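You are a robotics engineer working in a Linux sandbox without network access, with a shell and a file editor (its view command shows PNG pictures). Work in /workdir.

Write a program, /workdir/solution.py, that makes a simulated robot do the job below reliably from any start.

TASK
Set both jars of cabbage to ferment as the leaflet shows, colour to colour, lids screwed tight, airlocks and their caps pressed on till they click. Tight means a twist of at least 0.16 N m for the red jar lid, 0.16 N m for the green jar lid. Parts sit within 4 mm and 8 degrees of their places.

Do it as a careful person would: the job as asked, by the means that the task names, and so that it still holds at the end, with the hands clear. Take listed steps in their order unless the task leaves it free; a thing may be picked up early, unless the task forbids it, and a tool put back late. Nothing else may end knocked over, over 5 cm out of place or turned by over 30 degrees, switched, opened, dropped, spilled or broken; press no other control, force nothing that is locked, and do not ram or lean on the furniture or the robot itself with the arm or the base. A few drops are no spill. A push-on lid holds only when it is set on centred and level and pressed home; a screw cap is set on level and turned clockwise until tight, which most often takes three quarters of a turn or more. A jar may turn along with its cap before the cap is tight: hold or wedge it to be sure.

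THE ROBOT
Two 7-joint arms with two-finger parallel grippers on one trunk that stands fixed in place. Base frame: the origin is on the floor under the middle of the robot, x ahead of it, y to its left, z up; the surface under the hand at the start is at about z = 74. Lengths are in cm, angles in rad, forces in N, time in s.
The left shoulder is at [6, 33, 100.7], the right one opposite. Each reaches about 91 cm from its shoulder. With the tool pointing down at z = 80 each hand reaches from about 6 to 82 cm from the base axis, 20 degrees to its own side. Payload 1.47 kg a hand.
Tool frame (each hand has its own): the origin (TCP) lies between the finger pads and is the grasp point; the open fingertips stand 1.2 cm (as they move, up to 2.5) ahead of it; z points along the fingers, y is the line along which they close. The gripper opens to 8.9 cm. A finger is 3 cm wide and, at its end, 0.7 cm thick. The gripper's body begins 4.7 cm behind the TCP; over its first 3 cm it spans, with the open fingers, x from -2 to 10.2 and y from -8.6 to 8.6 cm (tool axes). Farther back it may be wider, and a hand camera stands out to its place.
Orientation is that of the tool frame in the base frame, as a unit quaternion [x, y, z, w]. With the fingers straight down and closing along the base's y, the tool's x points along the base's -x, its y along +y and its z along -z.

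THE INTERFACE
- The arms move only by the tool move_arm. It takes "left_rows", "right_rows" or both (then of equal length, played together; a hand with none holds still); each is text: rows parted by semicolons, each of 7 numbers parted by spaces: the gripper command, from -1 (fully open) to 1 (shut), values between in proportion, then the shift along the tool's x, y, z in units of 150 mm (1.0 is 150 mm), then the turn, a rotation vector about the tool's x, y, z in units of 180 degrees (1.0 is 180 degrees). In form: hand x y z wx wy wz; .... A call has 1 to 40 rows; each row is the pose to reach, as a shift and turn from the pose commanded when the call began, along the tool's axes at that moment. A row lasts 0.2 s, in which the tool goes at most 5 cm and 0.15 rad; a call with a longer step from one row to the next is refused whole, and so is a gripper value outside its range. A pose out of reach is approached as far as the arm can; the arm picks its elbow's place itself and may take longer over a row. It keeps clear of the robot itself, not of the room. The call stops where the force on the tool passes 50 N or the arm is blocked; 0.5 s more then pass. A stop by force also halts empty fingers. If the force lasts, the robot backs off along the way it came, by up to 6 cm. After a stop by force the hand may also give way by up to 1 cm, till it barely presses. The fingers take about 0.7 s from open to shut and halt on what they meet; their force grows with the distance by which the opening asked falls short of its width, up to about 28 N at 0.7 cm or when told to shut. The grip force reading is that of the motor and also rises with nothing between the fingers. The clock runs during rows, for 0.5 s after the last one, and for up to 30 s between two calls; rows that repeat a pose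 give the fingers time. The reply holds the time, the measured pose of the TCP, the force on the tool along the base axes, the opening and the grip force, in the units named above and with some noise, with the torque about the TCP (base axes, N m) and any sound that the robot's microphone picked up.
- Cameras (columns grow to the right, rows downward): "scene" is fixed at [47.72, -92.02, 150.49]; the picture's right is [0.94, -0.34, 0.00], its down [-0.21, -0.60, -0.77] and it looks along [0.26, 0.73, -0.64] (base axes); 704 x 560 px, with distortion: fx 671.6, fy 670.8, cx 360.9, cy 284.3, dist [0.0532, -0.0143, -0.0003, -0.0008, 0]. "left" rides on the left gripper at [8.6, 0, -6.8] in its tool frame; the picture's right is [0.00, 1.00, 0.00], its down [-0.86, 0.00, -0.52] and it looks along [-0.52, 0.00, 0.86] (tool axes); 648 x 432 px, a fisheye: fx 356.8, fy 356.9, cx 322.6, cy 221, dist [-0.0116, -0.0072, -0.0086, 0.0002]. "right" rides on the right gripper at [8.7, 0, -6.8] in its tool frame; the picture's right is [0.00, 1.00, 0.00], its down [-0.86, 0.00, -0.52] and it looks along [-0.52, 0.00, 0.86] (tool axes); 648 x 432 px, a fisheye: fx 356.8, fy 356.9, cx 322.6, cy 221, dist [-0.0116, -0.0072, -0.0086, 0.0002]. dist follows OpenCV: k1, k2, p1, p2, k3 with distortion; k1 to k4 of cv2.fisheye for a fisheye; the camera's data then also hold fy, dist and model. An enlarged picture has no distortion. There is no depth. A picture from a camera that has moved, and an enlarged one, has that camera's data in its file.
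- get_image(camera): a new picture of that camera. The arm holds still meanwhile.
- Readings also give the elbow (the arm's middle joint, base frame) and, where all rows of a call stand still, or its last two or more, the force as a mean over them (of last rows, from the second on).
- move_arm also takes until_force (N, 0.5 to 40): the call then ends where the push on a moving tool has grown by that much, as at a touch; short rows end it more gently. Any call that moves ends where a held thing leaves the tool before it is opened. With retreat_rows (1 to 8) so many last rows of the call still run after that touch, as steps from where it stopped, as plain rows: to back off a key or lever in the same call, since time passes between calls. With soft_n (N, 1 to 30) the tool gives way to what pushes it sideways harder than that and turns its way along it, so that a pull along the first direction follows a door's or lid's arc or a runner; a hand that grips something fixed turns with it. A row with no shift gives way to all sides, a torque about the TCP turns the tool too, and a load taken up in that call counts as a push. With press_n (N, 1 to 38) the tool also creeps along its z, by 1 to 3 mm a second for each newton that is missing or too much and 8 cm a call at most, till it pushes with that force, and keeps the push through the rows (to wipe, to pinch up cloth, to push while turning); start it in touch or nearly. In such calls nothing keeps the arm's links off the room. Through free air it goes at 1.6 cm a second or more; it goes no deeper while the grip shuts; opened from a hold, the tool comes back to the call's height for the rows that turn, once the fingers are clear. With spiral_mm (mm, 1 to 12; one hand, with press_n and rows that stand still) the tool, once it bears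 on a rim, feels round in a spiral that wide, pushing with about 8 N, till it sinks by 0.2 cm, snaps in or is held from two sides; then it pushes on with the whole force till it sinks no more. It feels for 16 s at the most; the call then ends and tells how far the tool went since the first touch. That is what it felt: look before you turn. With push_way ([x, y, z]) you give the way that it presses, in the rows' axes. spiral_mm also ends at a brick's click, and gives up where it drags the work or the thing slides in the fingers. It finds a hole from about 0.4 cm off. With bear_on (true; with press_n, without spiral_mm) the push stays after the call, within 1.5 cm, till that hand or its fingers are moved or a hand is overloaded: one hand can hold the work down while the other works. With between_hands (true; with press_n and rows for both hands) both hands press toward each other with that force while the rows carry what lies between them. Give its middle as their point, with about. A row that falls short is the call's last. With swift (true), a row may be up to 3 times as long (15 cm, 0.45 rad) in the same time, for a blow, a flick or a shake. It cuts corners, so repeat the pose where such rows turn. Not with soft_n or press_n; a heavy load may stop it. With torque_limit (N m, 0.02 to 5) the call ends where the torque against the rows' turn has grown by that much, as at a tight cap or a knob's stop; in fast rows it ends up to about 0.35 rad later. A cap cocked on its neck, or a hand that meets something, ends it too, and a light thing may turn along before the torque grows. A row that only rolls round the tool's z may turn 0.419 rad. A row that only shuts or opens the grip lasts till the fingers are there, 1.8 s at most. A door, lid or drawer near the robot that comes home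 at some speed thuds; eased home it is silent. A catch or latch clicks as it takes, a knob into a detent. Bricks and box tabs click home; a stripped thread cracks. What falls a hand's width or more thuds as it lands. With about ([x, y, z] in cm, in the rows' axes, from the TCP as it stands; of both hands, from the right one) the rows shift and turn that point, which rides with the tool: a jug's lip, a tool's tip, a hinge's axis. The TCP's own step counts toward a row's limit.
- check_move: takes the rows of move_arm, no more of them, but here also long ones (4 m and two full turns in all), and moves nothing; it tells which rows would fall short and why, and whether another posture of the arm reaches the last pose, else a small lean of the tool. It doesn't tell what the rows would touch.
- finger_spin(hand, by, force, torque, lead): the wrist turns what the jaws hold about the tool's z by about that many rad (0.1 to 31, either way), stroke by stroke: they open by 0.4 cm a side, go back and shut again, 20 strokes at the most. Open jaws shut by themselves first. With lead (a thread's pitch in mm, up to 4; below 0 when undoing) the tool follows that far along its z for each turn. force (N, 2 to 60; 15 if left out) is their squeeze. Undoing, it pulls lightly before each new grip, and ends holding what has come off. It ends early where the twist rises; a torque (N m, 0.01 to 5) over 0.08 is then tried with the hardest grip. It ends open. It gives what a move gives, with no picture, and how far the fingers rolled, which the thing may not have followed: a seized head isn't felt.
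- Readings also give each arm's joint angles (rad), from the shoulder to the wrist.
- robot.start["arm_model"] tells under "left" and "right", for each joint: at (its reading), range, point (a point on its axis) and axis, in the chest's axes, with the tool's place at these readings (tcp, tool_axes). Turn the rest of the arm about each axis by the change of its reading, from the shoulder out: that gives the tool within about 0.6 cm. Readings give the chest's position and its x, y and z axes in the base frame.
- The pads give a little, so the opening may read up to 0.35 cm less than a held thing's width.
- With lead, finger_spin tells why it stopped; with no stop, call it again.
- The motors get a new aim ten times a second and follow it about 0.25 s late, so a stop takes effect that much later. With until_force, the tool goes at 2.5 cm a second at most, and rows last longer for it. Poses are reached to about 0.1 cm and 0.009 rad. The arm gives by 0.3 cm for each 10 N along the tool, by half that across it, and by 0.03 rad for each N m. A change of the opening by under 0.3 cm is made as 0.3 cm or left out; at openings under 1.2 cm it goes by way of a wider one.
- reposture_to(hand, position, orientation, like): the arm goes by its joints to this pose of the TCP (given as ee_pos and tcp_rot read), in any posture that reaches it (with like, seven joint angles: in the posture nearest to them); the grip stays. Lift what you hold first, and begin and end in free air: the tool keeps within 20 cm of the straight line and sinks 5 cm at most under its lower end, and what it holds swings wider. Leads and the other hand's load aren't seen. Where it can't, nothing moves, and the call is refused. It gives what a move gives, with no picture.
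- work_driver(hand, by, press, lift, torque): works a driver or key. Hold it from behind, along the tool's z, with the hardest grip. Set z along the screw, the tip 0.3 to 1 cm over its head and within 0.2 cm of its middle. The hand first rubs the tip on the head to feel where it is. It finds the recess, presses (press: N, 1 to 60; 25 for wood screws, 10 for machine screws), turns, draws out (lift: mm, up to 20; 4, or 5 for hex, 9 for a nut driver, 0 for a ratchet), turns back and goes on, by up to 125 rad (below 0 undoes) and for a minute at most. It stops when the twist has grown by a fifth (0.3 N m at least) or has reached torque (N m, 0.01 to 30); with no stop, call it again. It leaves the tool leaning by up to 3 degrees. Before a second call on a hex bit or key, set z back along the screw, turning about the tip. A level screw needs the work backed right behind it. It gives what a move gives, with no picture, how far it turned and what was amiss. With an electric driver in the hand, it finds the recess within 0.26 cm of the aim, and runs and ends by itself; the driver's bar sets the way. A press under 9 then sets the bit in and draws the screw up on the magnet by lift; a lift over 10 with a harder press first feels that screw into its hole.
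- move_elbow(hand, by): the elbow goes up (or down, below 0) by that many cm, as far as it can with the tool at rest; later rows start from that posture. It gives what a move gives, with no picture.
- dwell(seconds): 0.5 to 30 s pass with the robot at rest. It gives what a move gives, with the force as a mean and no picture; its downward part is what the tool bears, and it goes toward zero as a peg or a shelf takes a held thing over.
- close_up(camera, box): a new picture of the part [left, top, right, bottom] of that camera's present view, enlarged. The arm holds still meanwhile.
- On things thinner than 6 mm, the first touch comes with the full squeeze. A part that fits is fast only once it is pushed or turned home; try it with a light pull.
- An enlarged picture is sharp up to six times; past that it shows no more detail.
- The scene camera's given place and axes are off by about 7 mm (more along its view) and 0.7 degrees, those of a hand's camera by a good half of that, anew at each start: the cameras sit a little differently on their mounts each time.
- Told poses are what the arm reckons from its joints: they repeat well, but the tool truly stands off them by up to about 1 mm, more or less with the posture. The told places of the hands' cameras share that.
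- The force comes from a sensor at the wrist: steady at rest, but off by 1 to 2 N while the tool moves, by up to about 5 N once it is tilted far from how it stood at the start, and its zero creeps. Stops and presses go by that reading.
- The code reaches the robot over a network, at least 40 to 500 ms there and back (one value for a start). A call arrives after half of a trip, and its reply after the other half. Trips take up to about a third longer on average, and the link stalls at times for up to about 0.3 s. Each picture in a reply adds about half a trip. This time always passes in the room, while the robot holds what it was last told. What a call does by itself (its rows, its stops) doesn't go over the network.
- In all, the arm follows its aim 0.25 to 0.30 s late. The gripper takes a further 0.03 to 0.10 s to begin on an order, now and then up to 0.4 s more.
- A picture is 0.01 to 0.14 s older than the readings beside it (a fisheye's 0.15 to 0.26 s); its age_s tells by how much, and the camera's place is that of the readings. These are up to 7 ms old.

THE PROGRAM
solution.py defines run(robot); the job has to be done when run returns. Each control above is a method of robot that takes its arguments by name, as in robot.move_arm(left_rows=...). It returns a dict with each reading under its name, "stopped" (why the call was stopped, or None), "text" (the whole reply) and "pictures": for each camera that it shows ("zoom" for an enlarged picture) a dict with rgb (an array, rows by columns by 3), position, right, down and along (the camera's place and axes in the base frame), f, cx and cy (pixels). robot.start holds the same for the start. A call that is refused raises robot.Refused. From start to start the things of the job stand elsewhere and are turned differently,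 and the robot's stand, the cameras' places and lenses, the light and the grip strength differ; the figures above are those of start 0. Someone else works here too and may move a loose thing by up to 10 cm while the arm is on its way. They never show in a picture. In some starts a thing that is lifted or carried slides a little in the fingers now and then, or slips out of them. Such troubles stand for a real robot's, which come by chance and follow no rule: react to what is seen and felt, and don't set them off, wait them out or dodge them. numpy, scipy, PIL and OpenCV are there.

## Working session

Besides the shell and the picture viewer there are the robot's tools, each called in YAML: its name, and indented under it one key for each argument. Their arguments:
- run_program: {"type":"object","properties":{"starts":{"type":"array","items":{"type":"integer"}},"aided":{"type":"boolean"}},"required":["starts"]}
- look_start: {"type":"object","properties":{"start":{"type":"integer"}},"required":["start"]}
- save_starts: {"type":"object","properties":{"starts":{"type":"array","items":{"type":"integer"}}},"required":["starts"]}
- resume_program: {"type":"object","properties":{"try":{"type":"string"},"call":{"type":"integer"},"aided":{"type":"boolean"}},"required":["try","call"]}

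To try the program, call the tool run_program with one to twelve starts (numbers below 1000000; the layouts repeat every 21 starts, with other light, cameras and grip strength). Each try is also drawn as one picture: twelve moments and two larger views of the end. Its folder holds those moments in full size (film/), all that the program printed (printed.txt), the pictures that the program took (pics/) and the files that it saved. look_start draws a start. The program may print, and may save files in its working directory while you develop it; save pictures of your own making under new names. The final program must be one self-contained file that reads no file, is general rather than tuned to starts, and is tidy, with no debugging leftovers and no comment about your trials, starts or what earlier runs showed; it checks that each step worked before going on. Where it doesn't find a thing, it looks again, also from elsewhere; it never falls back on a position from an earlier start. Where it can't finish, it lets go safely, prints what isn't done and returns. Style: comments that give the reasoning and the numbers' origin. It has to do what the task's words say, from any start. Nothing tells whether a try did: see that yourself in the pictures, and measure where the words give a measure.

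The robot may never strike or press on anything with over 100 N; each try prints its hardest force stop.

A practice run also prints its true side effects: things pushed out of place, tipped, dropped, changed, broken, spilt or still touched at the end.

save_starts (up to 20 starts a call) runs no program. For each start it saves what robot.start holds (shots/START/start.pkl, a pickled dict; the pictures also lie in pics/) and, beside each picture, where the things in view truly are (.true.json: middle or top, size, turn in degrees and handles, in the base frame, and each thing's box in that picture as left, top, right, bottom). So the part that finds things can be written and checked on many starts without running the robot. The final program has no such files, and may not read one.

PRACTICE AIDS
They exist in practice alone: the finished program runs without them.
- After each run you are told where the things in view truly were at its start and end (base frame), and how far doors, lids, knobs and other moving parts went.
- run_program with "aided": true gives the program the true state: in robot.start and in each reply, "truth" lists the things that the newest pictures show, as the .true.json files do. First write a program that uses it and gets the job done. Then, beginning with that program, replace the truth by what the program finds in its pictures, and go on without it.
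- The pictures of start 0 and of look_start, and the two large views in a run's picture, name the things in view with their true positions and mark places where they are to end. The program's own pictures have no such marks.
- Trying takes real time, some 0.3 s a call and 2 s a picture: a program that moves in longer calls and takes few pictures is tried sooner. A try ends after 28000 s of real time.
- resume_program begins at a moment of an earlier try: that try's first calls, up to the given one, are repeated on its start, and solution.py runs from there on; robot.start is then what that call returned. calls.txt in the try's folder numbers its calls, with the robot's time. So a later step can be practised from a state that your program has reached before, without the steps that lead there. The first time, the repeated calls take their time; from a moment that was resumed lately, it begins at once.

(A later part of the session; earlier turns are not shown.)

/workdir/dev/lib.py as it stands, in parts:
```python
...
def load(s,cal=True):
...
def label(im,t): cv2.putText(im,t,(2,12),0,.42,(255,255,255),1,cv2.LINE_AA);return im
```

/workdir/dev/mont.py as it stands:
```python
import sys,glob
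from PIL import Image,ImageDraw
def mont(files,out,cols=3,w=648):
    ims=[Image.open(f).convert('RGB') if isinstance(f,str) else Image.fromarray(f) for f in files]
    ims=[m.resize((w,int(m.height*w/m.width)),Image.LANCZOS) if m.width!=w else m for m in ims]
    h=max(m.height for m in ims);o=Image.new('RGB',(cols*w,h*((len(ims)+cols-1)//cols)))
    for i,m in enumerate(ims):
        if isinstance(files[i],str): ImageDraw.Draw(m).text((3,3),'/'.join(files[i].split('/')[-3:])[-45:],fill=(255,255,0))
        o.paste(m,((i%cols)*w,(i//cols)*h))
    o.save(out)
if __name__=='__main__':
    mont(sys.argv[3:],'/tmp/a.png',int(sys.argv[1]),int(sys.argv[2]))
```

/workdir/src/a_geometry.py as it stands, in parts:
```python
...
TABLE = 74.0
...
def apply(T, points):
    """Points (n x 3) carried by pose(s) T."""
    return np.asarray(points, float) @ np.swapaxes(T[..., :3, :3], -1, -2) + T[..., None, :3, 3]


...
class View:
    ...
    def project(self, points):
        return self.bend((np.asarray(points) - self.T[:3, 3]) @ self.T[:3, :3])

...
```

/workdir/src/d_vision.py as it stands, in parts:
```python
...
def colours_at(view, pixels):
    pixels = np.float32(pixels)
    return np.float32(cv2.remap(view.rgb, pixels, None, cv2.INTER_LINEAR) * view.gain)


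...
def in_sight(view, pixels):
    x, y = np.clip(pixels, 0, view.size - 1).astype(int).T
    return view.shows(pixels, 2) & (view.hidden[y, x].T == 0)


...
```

```bash
cd /workdir && cat src/e_search.py dev/lib.py dev/det.py dev/all.sh dev/show.py
```

```text
# ------------------------------------------------------------------ search

def headings(count, span=np.pi, lying=False):
    return list(turn(2, np.arange(count) * span / count) @ turn(0, np.pi / 2 * lying))


CELL = 0.5
GRID = np.stack(np.meshgrid(np.arange(34, 108, CELL), np.arange(-90, 76, CELL), [TABLE],
                            indexing="ij"), -1)[:, :, 0]   # the table, as far as the hands reach
FIXTURES = ("stand", "board", "leaflet")   # these always stand flat on the table
# The ways in which a thing may rest, each with the headings that are worth telling apart.
RESTING = {"stand": [headings(60, 2 * np.pi)], "board": [headings(18)],
           "leaflet": [headings(24, -np.pi)],   # it faces the robot
           "jar": [headings(3, np.pi / 2), headings(12, lying=True)],
           "airlock": [headings(1), headings(12, lying=True)],
           "float": [headings(1), headings(6, lying=True)],
           "lid": [headings(1)], "cap": [headings(1)], "weight": [headings(1)]}
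# Turns that change a part's outline so little that a fit may stop short of them.
LEANS = [turn(axis, angle) for axis in (0, 1) for angle in (-0.55, 0.55)]
OVER = turn(0, np.pi)
ALIKE = {"jar": [R @ S for R in headings(4) for S in (np.eye(4), OVER)],
         "airlock": [OVER], "float": [], "lid": LEANS + [OVER], "cap": LEANS,
         "weight": [R @ S for R in LEANS + [np.eye(4)] for S in headings(4)]}


class Votes:
    """Maps of levels over the table: the share of the pictures that show a colour there."""
    COLOURS = ("red", "green", "purple", "pale", "grey", "board", "wood")

    def __init__(self, views):
        self.views, self.levels = views, {}

    def share(self, colour, height):
        level = round(height / 0.8)
        if level not in self.levels:
            total, seen = 0, 0
            for view in self.views:
                pixels = view.project(GRID + UP * level * 0.8)
                shown = np.float32(in_sight(view, pixels))[..., None]
                total = total + likeness(colours_at(view, pixels), self.COLOURS) * shown
                seen = seen + shown
            self.levels[level] = total / np.maximum(seen, 2)
        return self.levels[level][..., self.COLOURS.index(colour)]

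    def guesses(self, thing, turns, support, allowed, count):
        """The likeliest poses on a support: the thing's colour within it, and none all round."""
        marks = [m for m in thing.marks if m[0].high == thing.marks[0][0].high]
        anchor = np.mean([piece.points.min(0) + piece.points.max(0) for piece, _ in marks], 0) / 2
        reach = np.arange(-int(thing.radius / CELL) - 6, int(thing.radius / CELL) + 7) * CELL
        patch = np.stack(np.meshgrid(reach, reach, [0], indexing="ij"), -1).reshape(-1, 3)
        poses, scores = [], []
        for R in turns:
            R = R @ pose(at=-anchor)
            height = support - apply(R, thing.points)[:, 2].min()
            matches = []
            for colour in {colour for _, colour in marks}:
                gap = np.min([piece.distance(apply(inverse(R), patch))
                              for piece, c in marks if c == colour], 0).reshape(len(reach), -1)
                inside, around = gap < 0.01, (gap > 0.8) & (gap < 2.6)
                matches.append(cv2.filter2D(self.share(colour, height) ** 2, -1,
                                            inside / inside.sum() - 2 * around / around.sum()))
            poses.append(shifted(R, UP * height))
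            scores.append(np.min(matches, 0))
        best, score = np.argmax(scores, 0), np.max(scores, 0) * allowed
        found = []
        while len(found) < count and score.max() > 0.05:
            cell = np.unravel_index(np.argmax(score), score.shape)
            found.append(shifted(poses[best[cell]], GRID[cell]))
            score[np.linalg.norm(GRID - GRID[cell], axis=-1) < 1 + thing.radius * 0.7] = 0
        return found

    def search(self, thing, allowed, count=4):
        """The best pose for the thing in the allowed cells, and its score."""
        trials = []
        for turns in RESTING[thing.kind]:
            for support in (0,) if thing.kind in FIXTURES else (0, 1.6):   # table or board
                for T in self.guesses(thing, turns, support, allowed, count):
                    views = best_views(self.views, (T @ thing.pivot)[:3, 3])
                    trials.append(settle(thing, T, views))
        return max(trials, key=lambda trial: trial[1], default=(None, 0))


def settle(thing, T, views):
    """The best fit near the pose T, other ways round included, and its score."""
    if thing.kind in FIXTURES:
        flat = frame(UP, T[:3, 0], [*T[:2, 3], TABLE])
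        T, agreed = fit(thing, flat, views, (2, 1.5, 1, 0.6, 0.4, 0.3), (9, 9, 1e-3, 1e-4, 1e-4, 1))
        return T, agreed.mean()

    def merit(trial):   # a pose that accounts for a further mark beats one that hides it
        return np.sum(trial[1] - 0.3)

    best = fit(thing, T, views, (1.5, 1.0, 0.7, 0.4, 0.2))
    for _ in range(2):
        other = max((fit(thing, best[0] @ thing.pivot @ R @ inverse(thing.pivot), views,
                         (0.9, 0.6, 0.3, 0.2)) for R in ALIKE[thing.kind]), key=merit, default=best)
        before, best = merit(best), fit(thing, max(best, other, key=merit)[0], views, (0.3, 0.2))
        if merit(best) < max(before + 2, 0):
            break
    return best[0], best[1].mean()


def best_views(views, point, count=5):
    """The views that show the point largest."""
    showing = [v for v in views if in_sight(v, v.project([point]))[0]
               and v.shows(v.project(point), 12)]
    return sorted(showing, key=lambda v: np.linalg.norm(point - v.T[:3, 3]) / v.f[0])[:count]
import glob,pickle,sys,os
os.chdir('/workdir');sys.path.insert(0,'dev')
for _f in sorted(glob.glob('src/*.py')): exec(compile(open(_f).read(),_f,'exec'))
from mont import mont
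np.set_printoptions(precision=3,suppress=True,linewidth=170)
def load(s,cal=True):
    d=pickle.load(open(f'data/{s}.pkl','rb'));V=[]
    for w in d['views']:
        v=View(w['pic'],w['cam'],w['tool']);v.tag=w['tag'];v.thing=w.get('thing');V.append(v)
    if cal:
        f=f'data/{s}.cal'
        if not os.path.exists(f): pickle.dump(calibrate([v for v in V if not v.thing]),open(f,'wb'))
        E=pickle.load(open(f,'rb'))
        for v in V:
            v.correct(E[v.camera])
            if v.camera!='scene': cover(v,[apply(v.carrier,b) for b in finger_blocks(8.88)])
        for c in E:
            g=white_balance([v for v in V if v.camera==c and not v.thing])
            for v in V:
                if v.camera==c: v.gain=g
    return V,d['truth']
def rectify(v,T,xr,yr,res=.02,grid=1.):
    X=np.stack(np.meshgrid(np.arange(*xr,res),np.arange(*yr,res)[::-1]),-1)
    P=np.concatenate([X,np.zeros(X.shape[:2]+(1,))],-1);u=np.float32(v.project(apply(T,P.reshape(-1,3))).reshape(X.shape))
    m=cv2.remap(v.rgb,u[...,0],u[...,1],cv2.INTER_CUBIC)
    for x in np.arange(np.ceil(xr[0]),xr[1],grid):
        for y in np.arange(np.ceil(yr[0]),yr[1],grid):
            cv2.drawMarker(m,(int(round((x-xr[0])/res)),int(round(m.shape[0]-1-(y-yr[0])/res))),(0,0,255) if x or y else (0,255,255),cv2.MARKER_CROSS,5)
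    return m

NAMES={'jar stand':('stand',None),'red cabbage jar':('jar','red'),'white cabbage jar':('jar','green'),'glass weight':('weight',None),'airlock float':('float',None),'red jar lid':('lid','red'),'green jar lid':('lid','green'),'red airlock':('airlock','red'),'green airlock':('airlock','green'),'red airlock cap':('cap','red'),'green airlock cap':('cap','green'),'fermenting set right board':('board',None),'fermenting set left board':('board',None),'fermenting set leaflet':('leaflet',None)}
def true_thing(t):
    th=Thing(*NAMES[t['name']]);th.T=pose(at=t['centre'])@turn(2,np.radians(t['yaw']))@turn(0,np.pi/2 if t['tilt']>60 else 0)@pose(at=-th.middle);return th
def draw(v,things,size=300,T=None,edges=False,rad=None):
    things=things if isinstance(things,list) else [things];th=things[0];T0=th.T if T is None else T
    if size:
        c=apply(T0,[th.middle])[0];u=v.project(c);r=(rad or th.radius*1.15)*v.f[0]/np.linalg.norm(c-v.T[:3,3]);k=size/2/r
        im=cv2.warpAffine(v.rgb,np.array([[k,0,size/2-k*u[0]],[0,k,size/2-k*u[1]]]),(size,size));f=lambda p:(v.project(p)-u)*k+size/2
    else: im=v.rgb.copy();f=v.project
    for th in things:
        p,n,g,cl=find_edges(th,th.T if T is None else T,v,.3)
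        for a in f(p): cv2.circle(im,tuple(np.int32(a*8)),8,(0,0,255),-1,cv2.LINE_AA,3)
        if edges:
            for a,w in zip(f(p+n*g[:,None]),cl): cv2.circle(im,tuple(np.int32(a*8)),8,(0,255,255) if w>.5 else (0,0,0),-1,cv2.LINE_AA,3)
    return im
def label(im,t): cv2.putText(im,t,(2,12),0,.42,(255,255,255),1,cv2.LINE_AA);return im
exec(open('dev/lib.py').read())
for s in map(int,sys.argv[1:]):
    V,tr=load(s);S=[v for v in V if not v.thing];t0=time.time();vo=Votes(S);row=[];al=np.ones(GRID.shape[:2],bool);W=[]
    TT=[(true_thing(t),t) for t in tr if t['name'] in NAMES]
    for kc in [('stand',None),('board',None),('board',None),('leaflet',None)]+[(k,c if k not in('weight','float') else None) for k in('jar','lid','airlock','cap','weight','float') for c in CABBAGE]:
        th=Thing(*kc);ts=[t for x,t in TT if (x.kind,x.colour)==kc];al=np.ones(GRID.shape[:2],bool)
        for w in W:
            if w.kind not in FIXTURES or w.kind==th.kind: al&=np.linalg.norm(GRID[...,:2]-w.centre[:2],axis=-1)>min(w.radius*.8,2.5 if w.kind!='board' else 99)
        th.T,sc=vo.search(th,al)
        if th.T is None: row.append(f'{th}:NONE');continue
        W.append(th);t=min(ts,key=lambda t:np.linalg.norm(th.centre-t['centre']))
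        e=np.linalg.norm(th.centre-t['centre']);dt=np.degrees(angle_between(th.T[:3,2],UP))-t['tilt']
        row.append((kc[1] or ' ')[0].strip()+kc[0][:2].upper()+f':{sc*100:.0f}'+('X' if e>2 else (f'e{e:.1f}' if e>.4 else '')+(f't{dt:.0f}' if abs(dt)>8 else '')))
    print(s,f'{time.time()-t0:.1f}',*row)
    pickle.dump([(w.kind,w.colour,w.T) for w in W],open(f'data/{s}.things','wb'))
export OMP_NUM_THREADS=1 OPENBLAS_NUM_THREADS=1
(python3 $1 0 1 2 3 4 5 6 7 8 9 >/tmp/o1 2>&1 & python3 $1 10 11 12 13 14 15 16 17 18 19 > /tmp/o2 2>&1; wait); cat /tmp/o1 /tmp/o2
exec(open('dev/lib.py').read())
ims=[]
for a in sys.argv[1:]:
    s,n=a.split(':');V,tr=load(int(s));S=[v for v in V if not v.thing]
    k=int(n[-1]) if n[-1].isdigit() else 0;t=[t for t in tr if t['name'].endswith(n.rstrip('01'))][k];th=true_thing(t);c=np.array(t['centre']);vs=best_views(S,c,6)
    if th.kind=='leaflet': T=th.T
    else: T,sc=max([settle(th,pose(at=c)@turn(2,k*np.pi/2)@pose(at=-c)@th.T,vs) for k in range(2)],key=lambda r:r[1]);print(a,sc,apply(T,[th.middle])[0]-c)
    th.T=T;ims+=[label(draw(v,th,320,edges=True),a) for v in vs]+[np.zeros((320,320,3),np.uint8)]*(6-len(vs))
mont(ims,'/tmp/a.png',6,320)
```

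```bash
cd /workdir && cat dev/collect.py dev/exp_base.py
```

```text
import pickle
MOUNT={}
def run(robot):
    st=robot.start; f=open('log.txt','w'); out=[]
    arms={h:Arm(h,st) for h in SIDE}; S={'r':st}
    truth={}
    def tr(r):
        for t in r.get('truth',[]): truth[(t['name'],round(t['centre'][0]/3),round(t['centre'][1]/3))]=t
    tr(st)
    def tool(h):
        r=S['r'];return pose(Rotation.from_quat(r[h+'_tcp_rot']).as_matrix(),r[h+'_ee_pos'])
    for h in SIDE: MOUNT[h]=inverse(tool(h))@View(st['pictures'][h],h).T
    def jo(h,q):
        T=arms[h].forward(q)[0]
        try:
            r=robot.reposture_to(hand=h,position=T[:3,3].tolist(),orientation=Rotation.from_matrix(T[:3,:3]).as_quat().tolist(),like=[float(v) for v in q]);S['r']=r
            print(h,np.round(q,2),np.round(np.array(r[h+'_joint angles'])-q,2),r['stopped'],r['clock'],file=f);return True
        except robot.Refused as e: print(h,np.round(q,2),T[:3,3],'refused',e,file=f);return False
    def cam(eye,at,roll,h):
        head=np.arctan2(at[1]-arms[h].shoulder[1],at[0]-arms[h].shoulder[0])+roll
        return frame(np.subtract(at,eye),[np.sin(head),-np.cos(head),0],eye)@inverse(MOUNT[h])
    def keep(tag,h,r,key):
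        tr(r);out.append(dict(tag=tag,cam=h,pic=r['pictures'][key],tool=tool(h) if h!='scene' else None,truth=r.get('truth'),state={k:v for k,v in S['r'].items() if k not in('pictures','truth')}))
    park=lambda h: jo(h,np.array([0.1,-0.25,0,2.0,0,1.1,0]))
    for h in SIDE: park(h)
    time.sleep(.4);keep('scene','scene',robot.get_image(camera='scene'),'scene')
    for h,s in SIDE.items():
        Q=[]
        for eye,at,roll in [((66,44,122),(70,47,74),0),((85,38,113),(80,42,74),0),((74,8,119),(70,6,74),0.3)]:
            eye=np.array(eye)*[1,s,1]-[0,4,0];at=np.array(at)*[1,s,1]-[0,4,0]
            q,c=arms[h].solve(cam(eye,at,roll*s,h));assert np.isfinite(c);Q.append(q)
        q,c=arms[h].solve(frame(-UP,[1,0,0],[61,22*s-4,103]));assert np.isfinite(c)
        for r in(-2.1,0,2.1): Q.append(np.r_[q[:6],r])
        for q in Q:
            if jo(h,q):
                time.sleep(.4);keep('survey',h,robot.get_image(camera=h),h)
        for t in sorted(truth.values(),key=lambda t:t['centre'][1]*s):
            c=np.array(t['centre'])
            if any(w in t['name'] for w in('board','leaflet','shirt')) or max(t['size'])>26 or not any(w in t['name'] for w in('jar','airlock','weight')): continue
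            if (c[1]>-2)!=(s>0): continue
            size=max(t['size']);dist=max(22,size*1.3+10);used=[]
            for k in range(2):
                az,el,roll=np.meshgrid(np.arange(12)*np.pi/6,[0.05,.3,.6],np.arange(-3,4)*.5);az,el,roll=az.ravel(),el.ravel(),roll.ravel()
                d=np.c_[np.sin(el)*np.cos(az),np.sin(el)*np.sin(az),np.cos(el)]
                eyes=c+d*np.maximum(dist,(104-c[2])/d[:,2:]);Ts=np.array([cam(e,c,r,h) for e,r in zip(eyes,roll)])
                q,cost=arms[h].solve(Ts)
                cost=cost+.3*np.abs(q-S['r'][h+'_joint angles']).max(1)+np.where((eyes[:,0]>80)&(np.abs(eyes[:,1]+5)<40),9,0)
                cost+= 3*np.maximum(0.65-angle_between(d,used[0]),0) if used else el*2
                i=np.argmin(cost);used.append(d[i])
                if np.isfinite(cost[i]) and jo(h,q[i]):
                    v=View(st['pictures'][h],h);v.T=tool(h)@MOUNT[h];u=v.project(c);rad=v.f[0]*(size/2+2.5)/np.linalg.norm(eyes[i]-c)
                    time.sleep(.4);keep(t['name'],h,robot.close_up(camera=h,box=[int(u[0]-rad),max(0,int(u[1]-rad)),int(u[0]+rad),min(431,int(u[1]+rad))]),'zoom');out[-1]['thing']=t
        park(h)
    pickle.dump(dict(views=out,truth=list(truth.values()),start=st),open('data.pkl','wb'));f.close()

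class H:
    def __init__(s,robot,h,S,f):
        s.robot,s.h,s.S,s.f=robot,h,S,f; s.arm=Arm(h,robot.start); s.g=-1
    def __getitem__(s,k): return np.array(s.S['r'][s.h+'_'+k])
    @property
    def T(s): return pose(Rotation.from_quat(s['tcp_rot']).as_matrix(),s['ee_pos'])
    def log(s,tag,r,T=None):
        s.S['r']=r
        extra={k[:34]:(v[30:75] if k=='stopped' else v) for k,v in r.items() if v is not None and not k.startswith(('left_','right_','chest','stopped in')) and 'joints allow' not in k and k not in('pictures','truth','text','clock')}
        g=lambda v,n:' '.join(f'{x:.{n}f}' for x in v)
        print(f"{r['clock']:.0f}",tag,'|',g(s['ee_pos'],2),'|F',g(s['contact_force'],1),'|Mz',s['wrist_torque'][2],'w',s['width'],extra or '',file=s.f,flush=True)
    def jo(s,T):
        q,c=s.arm.solve(T);assert np.isfinite(c),(T,q)
        s.log('jo',s.robot.reposture_to(hand=s.h,position=T[:3,3].tolist(),orientation=Rotation.from_matrix(T[:3,:3]).as_quat().tolist(),like=q.tolist()),T)
    def mv(s,T=None,w=None,n=1,step=3,tag='mv',**kw):
        if w is not None: s.g=float(np.clip(1-2*w/8.88,-1,1))
        v=offset(s.T,s.T if T is None else T);n=int(max(n,np.ceil(np.linalg.norm(v[:3])/step),np.ceil(np.linalg.norm(v[3:])/.14)))
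        rows=';'.join(' '.join('%.5f'%x for x in [s.g,*(v[:3]*k/n/15),*(v[3:]*k/n/np.pi)]) for k in range(1,n+1))
        s.log(tag+str(kw or '')+(f' w={w}' if w is not None else ''),s.robot.move_arm(**{s.h+'_rows':rows},**kw),T)
    def by(s,d,**kw): s.mv(shifted(s.T,d),**kw)
    def pic(s,scene=None):
        time.sleep(.3);r=s.robot.get_image(camera=s.h)
        if scene is not None:
            for t in r['truth']:
                if np.linalg.norm(np.subtract(t['centre'],scene)[:2])<4: print('   ',t['name'],t['centre'],t['yaw'],t['tilt'],t['foot_top_z'],file=s.f)
def down(yaw,at): return frame(-UP,[np.cos(yaw),np.sin(yaw),0],at)
```

```bash
cd /workdir && cat > /tmp/t.py <<'E'
exec(open('dev/lib.py').read())
ims=[]
for s in (0,3,10,11,16,18):
    V,tr=load(s);S=[v for v in V if not v.thing]
    G=np.stack(np.meshgrid(np.arange(34,112,.2),np.arange(-90,76,.2),[TABLE],indexing='ij'),-1)[:,:,0]
    st=[]
    for v in S:
        u=v.project(G);c=colours_at(v,u);c[~in_sight(v,u)]=np.nan;st.append(c)
    m=np.nan_to_num(np.nanmedian(st,0));im=np.ascontiguousarray(np.uint8(np.clip(m*230,0,255))[::-1,::-1]);ims.append(label(im,str(s)))
    if s==11:
        for t in tr: print(t['name'],t['centre'],t['size'],t['yaw'],t['tilt'])
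mont(ims,'/tmp/a.png',2,830)
E
python3 /tmp/t.py 2>/dev/null
```

```text
jar stand [65.8, -10.3, 75.6] [25.0, 11.0, 3.2] -94.0 0
red cabbage jar [58.2, 44.7, 77.5] [6.0, 6.0, 13.7] 1.0 90
glass weight [57.2, 8.5, 77.1] [4.4, 4.4, 3.1] 41.0 0
airlock float [62.1, 20.3, 77.5] [2.2, 2.2, 3.9] -90.0 0
white cabbage jar [72.0, -63.3, 77.5] [6.0, 6.0, 13.7] -6.0 90
glass weight [57.0, -52.3, 77.1] [4.4, 4.4, 3.1] 37.0 0
airlock float [60.8, -40.3, 77.5] [2.2, 2.2, 3.9] -87.0 0
red jar lid [69.0, -33.2, 76.9] [6.0, 6.0, 2.6] -51.0 0
red airlock [82.7, 26.0, 75.6] [3.2, 3.2, 7.1] -58.0 90
red airlock cap [47.6, -18.4, 74.7] [3.8, 3.8, 1.4] 19.0 0
green jar lid [45.6, 9.6, 76.4] [6.0, 6.0, 2.6] -148.0 25
green airlock [64.7, -60.5, 75.6] [3.2, 3.2, 7.1] 93.0 90
green airlock cap [43.8, 24.3, 74.7] [3.8, 3.8, 1.4] -79.0 0
fermenting set right board [59.8, -40.3, 74.8] [25.5, 30.0, 1.6] -87.0 0
fermenting set left board [61.1, 20.3, 74.8] [25.5, 30.0, 1.6] -90.0 0
fermenting set leaflet [95.3, -8.3, 87.3] [42.0, 19.3, 26.5] -101.0 0
folded green t-shirt [56.9, -78.6, 79.2] [18.9, 22.9, 2.1] -92.0 0
folded grey t-shirt [58.7, -78.4, 77.1] [18.9, 22.9, 2.1] -90.0 0
folded red t-shirt [59.5, -77.6, 75.0] [18.9, 22.9, 2.1] -92.0 0
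```

View /tmp/a.png

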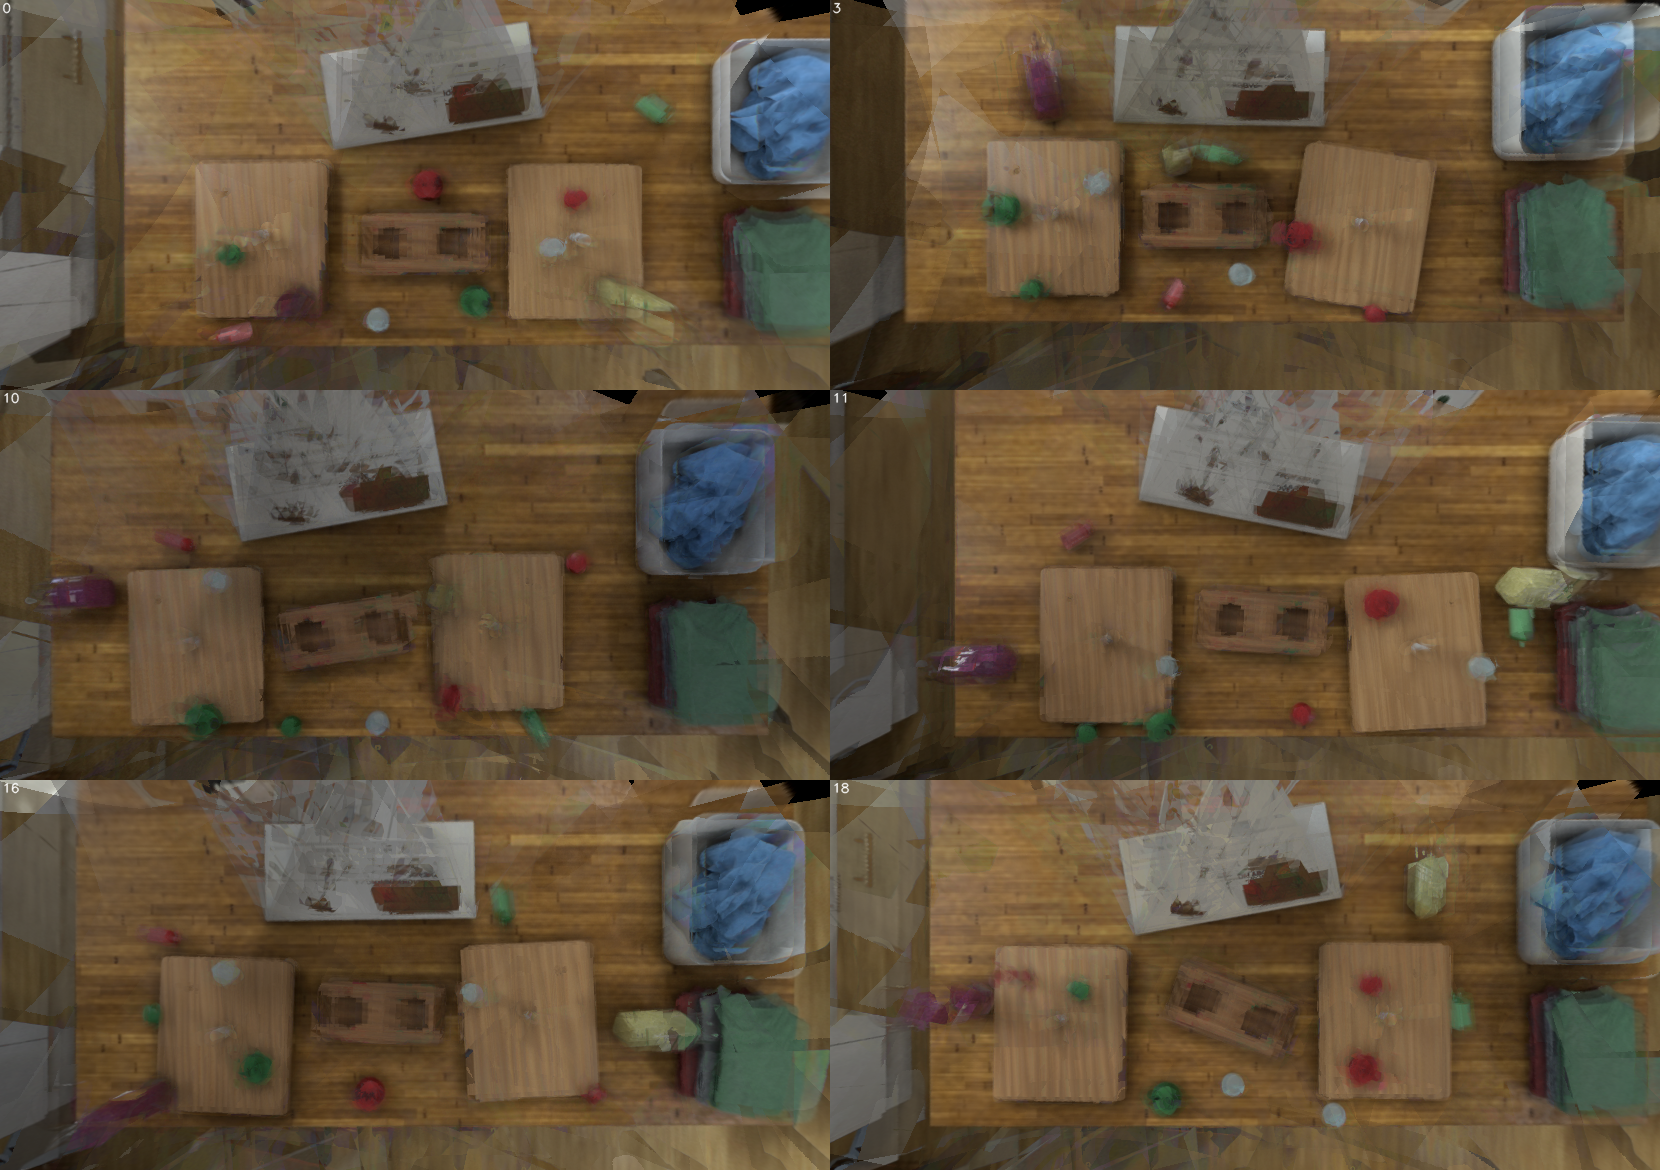

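```bash
cd /workdir && ls runs | tail -5; grep -i -n "float\|spin\|torque" runs/010*/log.txt runs/011*/log.txt runs/008*/log.txt | cut -c1-260 | head -40; python3 - <<'E'
import pickle
st=pickle.load(open('/workdir/data/0.pkl','rb'))['start']
for h in('left','right'):print(st['arm_model'][h]['range'])
E
cat > /tmp/t.py <<'E'
exec(open('dev/lib.py').read())
for s in range(20):
    W=pickle.load(open(f'data/{s}.things','rb'));T=W[0][2]
    P=apply(T,[[-6.2,0,0],[6.2,0,0]]);print(s,[[round(float(np.hypot(p[0]-6,p[1]-y))) for y in(33,-33)] for p in P],end='; ')
E
python3 /tmp/t.py
```

```text
007_start19
008_start18
009_start18
010_start18
011_start18
runs/010_start18/log.txt:21:123 mv{'press_n': 5, 'torque_limit': 0.25} | 67.94 1.44 90.13 |F -2.5 1.1 5.4 |Mz 0.02 w 5.84 
runs/010_start18/log.txt:22:126 mv{'press_n': 5, 'torque_limit': 0.25} | 67.95 1.50 90.04 |F -2.4 2.4 4.3 |Mz 0.03 w 5.84 
runs/010_start18/log.txt:23:128 mv{'press_n': 5, 'torque_limit': 0.25} | 68.05 1.58 89.98 |F -0.9 1.7 5.0 |Mz 0.03 w 5.84 
runs/010_start18/log.txt:24:130 mv{'press_n': 5, 'torque_limit': 0.25} | 68.10 1.57 89.88 |F 1.0 0.4 4.1 |Mz 0.02 w 5.84 
runs/010_start18/log.txt:28:154 spin | 68.13 1.51 89.80 |F 0.1 0.0 -0.4 |Mz -0.01 w 7.36 {'stopped': ' the torque asked for', 'fingers rolled': 2.007, 'strokes': 3}
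runs/010_start18/log.txt:69:    airlock float [67.9, 1.4, 99.1] -117.0 0 [97.2, 101.1]
runs/011_start18/log.txt:1:133 mv{'press_n': 12, 'torque_limit': 0.2} | 68.20 1.44 89.86 |F 1.1 -1.1 10.8 |Mz 0.03 w 5.84 
runs/011_start18/log.txt:5:148 mv{'press_n': 12, 'torque_limit': 0.15} | 68.02 1.39 88.76 |F -2.6 2.4 12.0 |Mz 0.04 w 5.92 
runs/011_start18/log.txt:6:151 mv{'press_n': 12, 'torque_limit': 0.15} | 67.99 1.41 88.74 |F 0.9 0.2 1.2 |Mz -0.04 w 5.92 {'stopped': 'the torque grew by the amount asked; the comm'}
runs/008_start18/log.txt:49:109.5 mv{'press_n': 6, 'torque_limit': 0.3} pos [67.91  1.25 90.21] err [ 0.     0.03  -0.72   0.001  0.001 -0.078] F [ 0.   1.  -0.2] M [-0.03  0.18 -0.08] w 5.92 27.5 q3 -0.124 {'stopped': 'stopped in row 4 (left hand): the torque
runs/008_start18/log.txt:50:111.0 mv{'press_n': 6, 'torque_limit': 0.3} pos [68.01  1.26 89.82] err [ 0.1    0.01  -0.39  -0.003  0.009 -0.002] F [-0.1  1.5  3. ] M [-0.05  0.1   0.04] w 5.92 28.1 q3 -0.052 {'stopped': None, "left joints allow a turn about the
runs/008_start18/log.txt:51:112.5 mv{'press_n': 6, 'torque_limit': 0.3} pos [68.05  1.29 89.78] err [ 0.04   0.03  -0.04  -0.    -0.003 -0.004] F [-0.4  1.8  5.4] M [-0.03 -0.01  0.05] w 5.92 27.8 q3 0.026 {'stopped': None, "left joints allow a turn about the 
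runs/008_start18/log.txt:52:114.0 mv{'press_n': 6, 'torque_limit': 0.3} pos [68.06  1.28 89.77] err [ 0.01  -0.01  -0.01   0.005  0.001  0.001] F [-1.3  2.5  5.6] M [0.01 0.12 0.08] w 5.92 27.4 q3 0.099 {'stopped': None, "left joints allow a turn about the too
runs/008_start18/log.txt:53:115.5 mv{'press_n': 6, 'torque_limit': 0.3} pos [68.02  1.31 89.73] err [-0.04   0.03  -0.04  -0.001  0.004  0.003] F [-1.2  2.1  6.2] M [0.08 0.21 0.08] w 5.92 27.2 q3 0.176 {'stopped': None, "left joints allow a turn about the too
runs/008_start18/log.txt:54:116.9 mv{'press_n': 6, 'torque_limit': 0.3} pos [68.08  1.26 89.67] err [ 0.06  -0.05  -0.06  -0.001 -0.006  0.002] F [-1.1  2.   5.5] M [0.06 0.03 0.07] w 5.92 27.5 q3 0.25 {'stopped': None, "left joints allow a turn about the tool
runs/008_start18/log.txt:55:118.4 mv{'press_n': 6, 'torque_limit': 0.3} pos [68.02  1.29 89.65] err [-0.06   0.03  -0.02   0.003  0.006 -0.005] F [-0.5  1.7  5.1] M [0.16 0.14 0.07] w 5.92 27.0 q3 0.325 {'stopped': None, "left joints allow a turn about the too
runs/008_start18/log.txt:56:146.4 spin pos [67.99  1.22 89.61] err None F [ 0.6  0.  -0.2] M [0.   0.08 0.  ] w 7.36 0.0 q3 0.25 {'stopped': None, 'fingers rolled': 6.004, 'strokes': 3}
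runs/008_start18/log.txt:62:left_wrist_torque: [0.0, 0.08, 0.0]
runs/008_start18/log.txt:71:right_wrist_torque: [0.09, -0.01, 0.03]
runs/008_start18/log.txt:80:175.9 spin pos [68.    1.33 89.61] err None F [ 0.3 -0.3 -0.2] M [0.03 0.04 0.  ] w 7.28 0.1 q3 0.19 {'stopped': None, 'fingers rolled': 6.004, 'strokes': 4}
runs/008_start18/log.txt:86:left_wrist_torque: [0.03, 0.04, 0.0]
runs/008_start18/log.txt:95:right_wrist_torque: [0.07, 0.0, 0.04]
runs/008_start18/log.txt:130:{'name': 'airlock float', 'centre': [64.2, 28.9, 77.5], 'size': [2.2, 2.2, 3.9], 'yaw': -91.0, 'tilt': 0, 'foot_top_z': [75.6, 79.5]}
[[-3.05433, 3.05433], [-2.02458, 2.05949], [-3.05433, 3.05433], [-0.05236, 3.15905], [-3.05433, 3.05433], [-1.65806, 3.10669], [-3.05433, 3.05433]]
[[-3.05433, 3.05433], [-2.02458, 2.05949], [-3.05433, 3.05433], [-0.05236, 3.15905], [-3.05433, 3.05433], [-1.65806, 3.10669], [-3.05433, 3.05433]]
0 [[68, 65], [75, 60]]; 1 [[65, 69], [72, 63]]; 2 [[64, 67], [70, 60]]; 3 [[68, 74], [73, 68]]; 4 [[72, 64], [80, 60]]; 5 [[71, 65], [78, 59]]; 6 [[63, 70], [69, 64]]; 7 [[63, 75], [69, 69]]; 8 [[66, 71], [72, 64]]; 9 [[68, 66], [75, 61]]; 10 [[60, 73], [67, 67]]; 11 [[71, 67], [77, 62]]; 12 [[67, 68], [74, 64]]; 13 [[75, 65], [83, 63]]; 14 [[61, 74], [68, 68]]; 15 [[70, 64], [75, 57]]; 16 [[66, 71], [71, 65]]; 17 [[66, 69], [72, 63]]; 18 [[70, 71], [72, 62]]; 19 [[61, 72], [67, 66]]; 
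```

```bash
cd /workdir && sed -n '14,20p;25,28p;68,80p' runs/010*/log.txt | cut -c1-200; grep -n "spin" -B3 -A3 dev/exp2.py | cut -c1-250
```

```text
115 mv | 51.86 -3.02 93.07 |F 0.5 0.0 -0.6 |Mz -0.01 w 5.84 
118 mv | 67.96 1.38 93.05 |F 0.7 -0.6 -0.8 |Mz 0.0 w 5.84 
119 mv | 68.00 1.39 91.97 |F 0.7 -0.1 0.0 |Mz 0.0 w 5.84 
120 mv{'until_force': 3} | 68.06 1.34 91.08 |F 0.6 0.1 0.6 |Mz 0.0 w 5.84 {'stopped': 'the force on the tool changed by as much as w'}
    red cabbage jar [67.9, 1.5, 82.0] -20.0 0 [75.2, 88.9]
    glass weight [67.9, 1.5, 87.0] -177.0 0 [85.5, 88.6]
    red jar lid [68.0, 1.6, 90.1] -173.0 0 [88.7, 91.4]
    red cabbage jar [68.0, 1.5, 82.1] -23.0 1 [75.2, 89.0]
    glass weight [67.9, 1.5, 87.1] 180.0 1 [85.5, 88.7]
    red jar lid [67.9, 1.5, 89.0] -65.0 1 [87.6, 90.3]
154 spin | 68.13 1.51 89.80 |F 0.1 0.0 -0.4 |Mz -0.01 w 7.36 {'stopped': ' the torque asked for', 'fingers rolled': 2.007, 'strokes': 3}
    glass weight [68.0, 1.8, 87.0] 173.0 0 [85.5, 88.6]
    airlock float [67.9, 1.4, 99.1] -117.0 0 [97.2, 101.1]
    red jar lid [68.0, 1.8, 88.8] 156.0 0 [87.5, 90.1]
    red airlock [66.6, 2.7, 92.6] -171.0 32 [88.4, 96.8]
201 mv{'until_force': 3} | 67.21 1.75 97.40 |F 1.2 -0.9 0.9 |Mz 0.01 w 2.16 {'stopped': 'the force on the tool changed by as much as w'}
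202 mv w=3.2 | 67.19 1.78 97.48 |F 0.5 0.1 0.0 |Mz 0.01 w 3.2 {'heard': 'thud'}
204 mv | 64.18 3.82 102.42 |F 0.4 -0.2 -0.4 |Mz 0.0 w 3.17 
    red cabbage jar [68.1, 1.6, 82.0] -27.0 0 [75.2, 88.9]
    glass weight [67.9, 1.7, 87.0] 177.0 0 [85.5, 88.6]
    red jar lid [68.1, 1.6, 88.8] 166.0 0 [87.5, 90.1]
    red airlock [68.1, 1.6, 92.7] 22.0 0 [89.2, 96.3]
206 mv w=5.2 | 69.70 25.38 102.10 |F 0.3 -0.7 -0.5 |Mz 0.05 w 5.15 
208 mv | 69.84 25.41 78.63 |F 0.4 -0.3 0.3 |Mz 0.02 w 5.15 
13-    for k in range(4): L.mv(L.T@turn(2,1.1),press_n=5,torque_limit=.25)
14-    L.pic(P+[0,0,13])
15-    for k in range(1):
16:        r=robot.finger_spin(hand='left',by=6,force=30,torque=.25,lead=3);L.log('spin',r)
17-    L.mv(w=8.88);L.by([0,0,4.5]);L.pic(P+[0,0,13]);L.mv(down(-.4,[62,15,98]))
18-    lean=lambda a,yaw,at: pose(at=at)@turn(2,yaw)@turn(1,-a)@down(0,[0,0,0])
19-    G=lambda a,yaw,at,d: lean(a,yaw,at)@pose(at=[0,0,-d])
```

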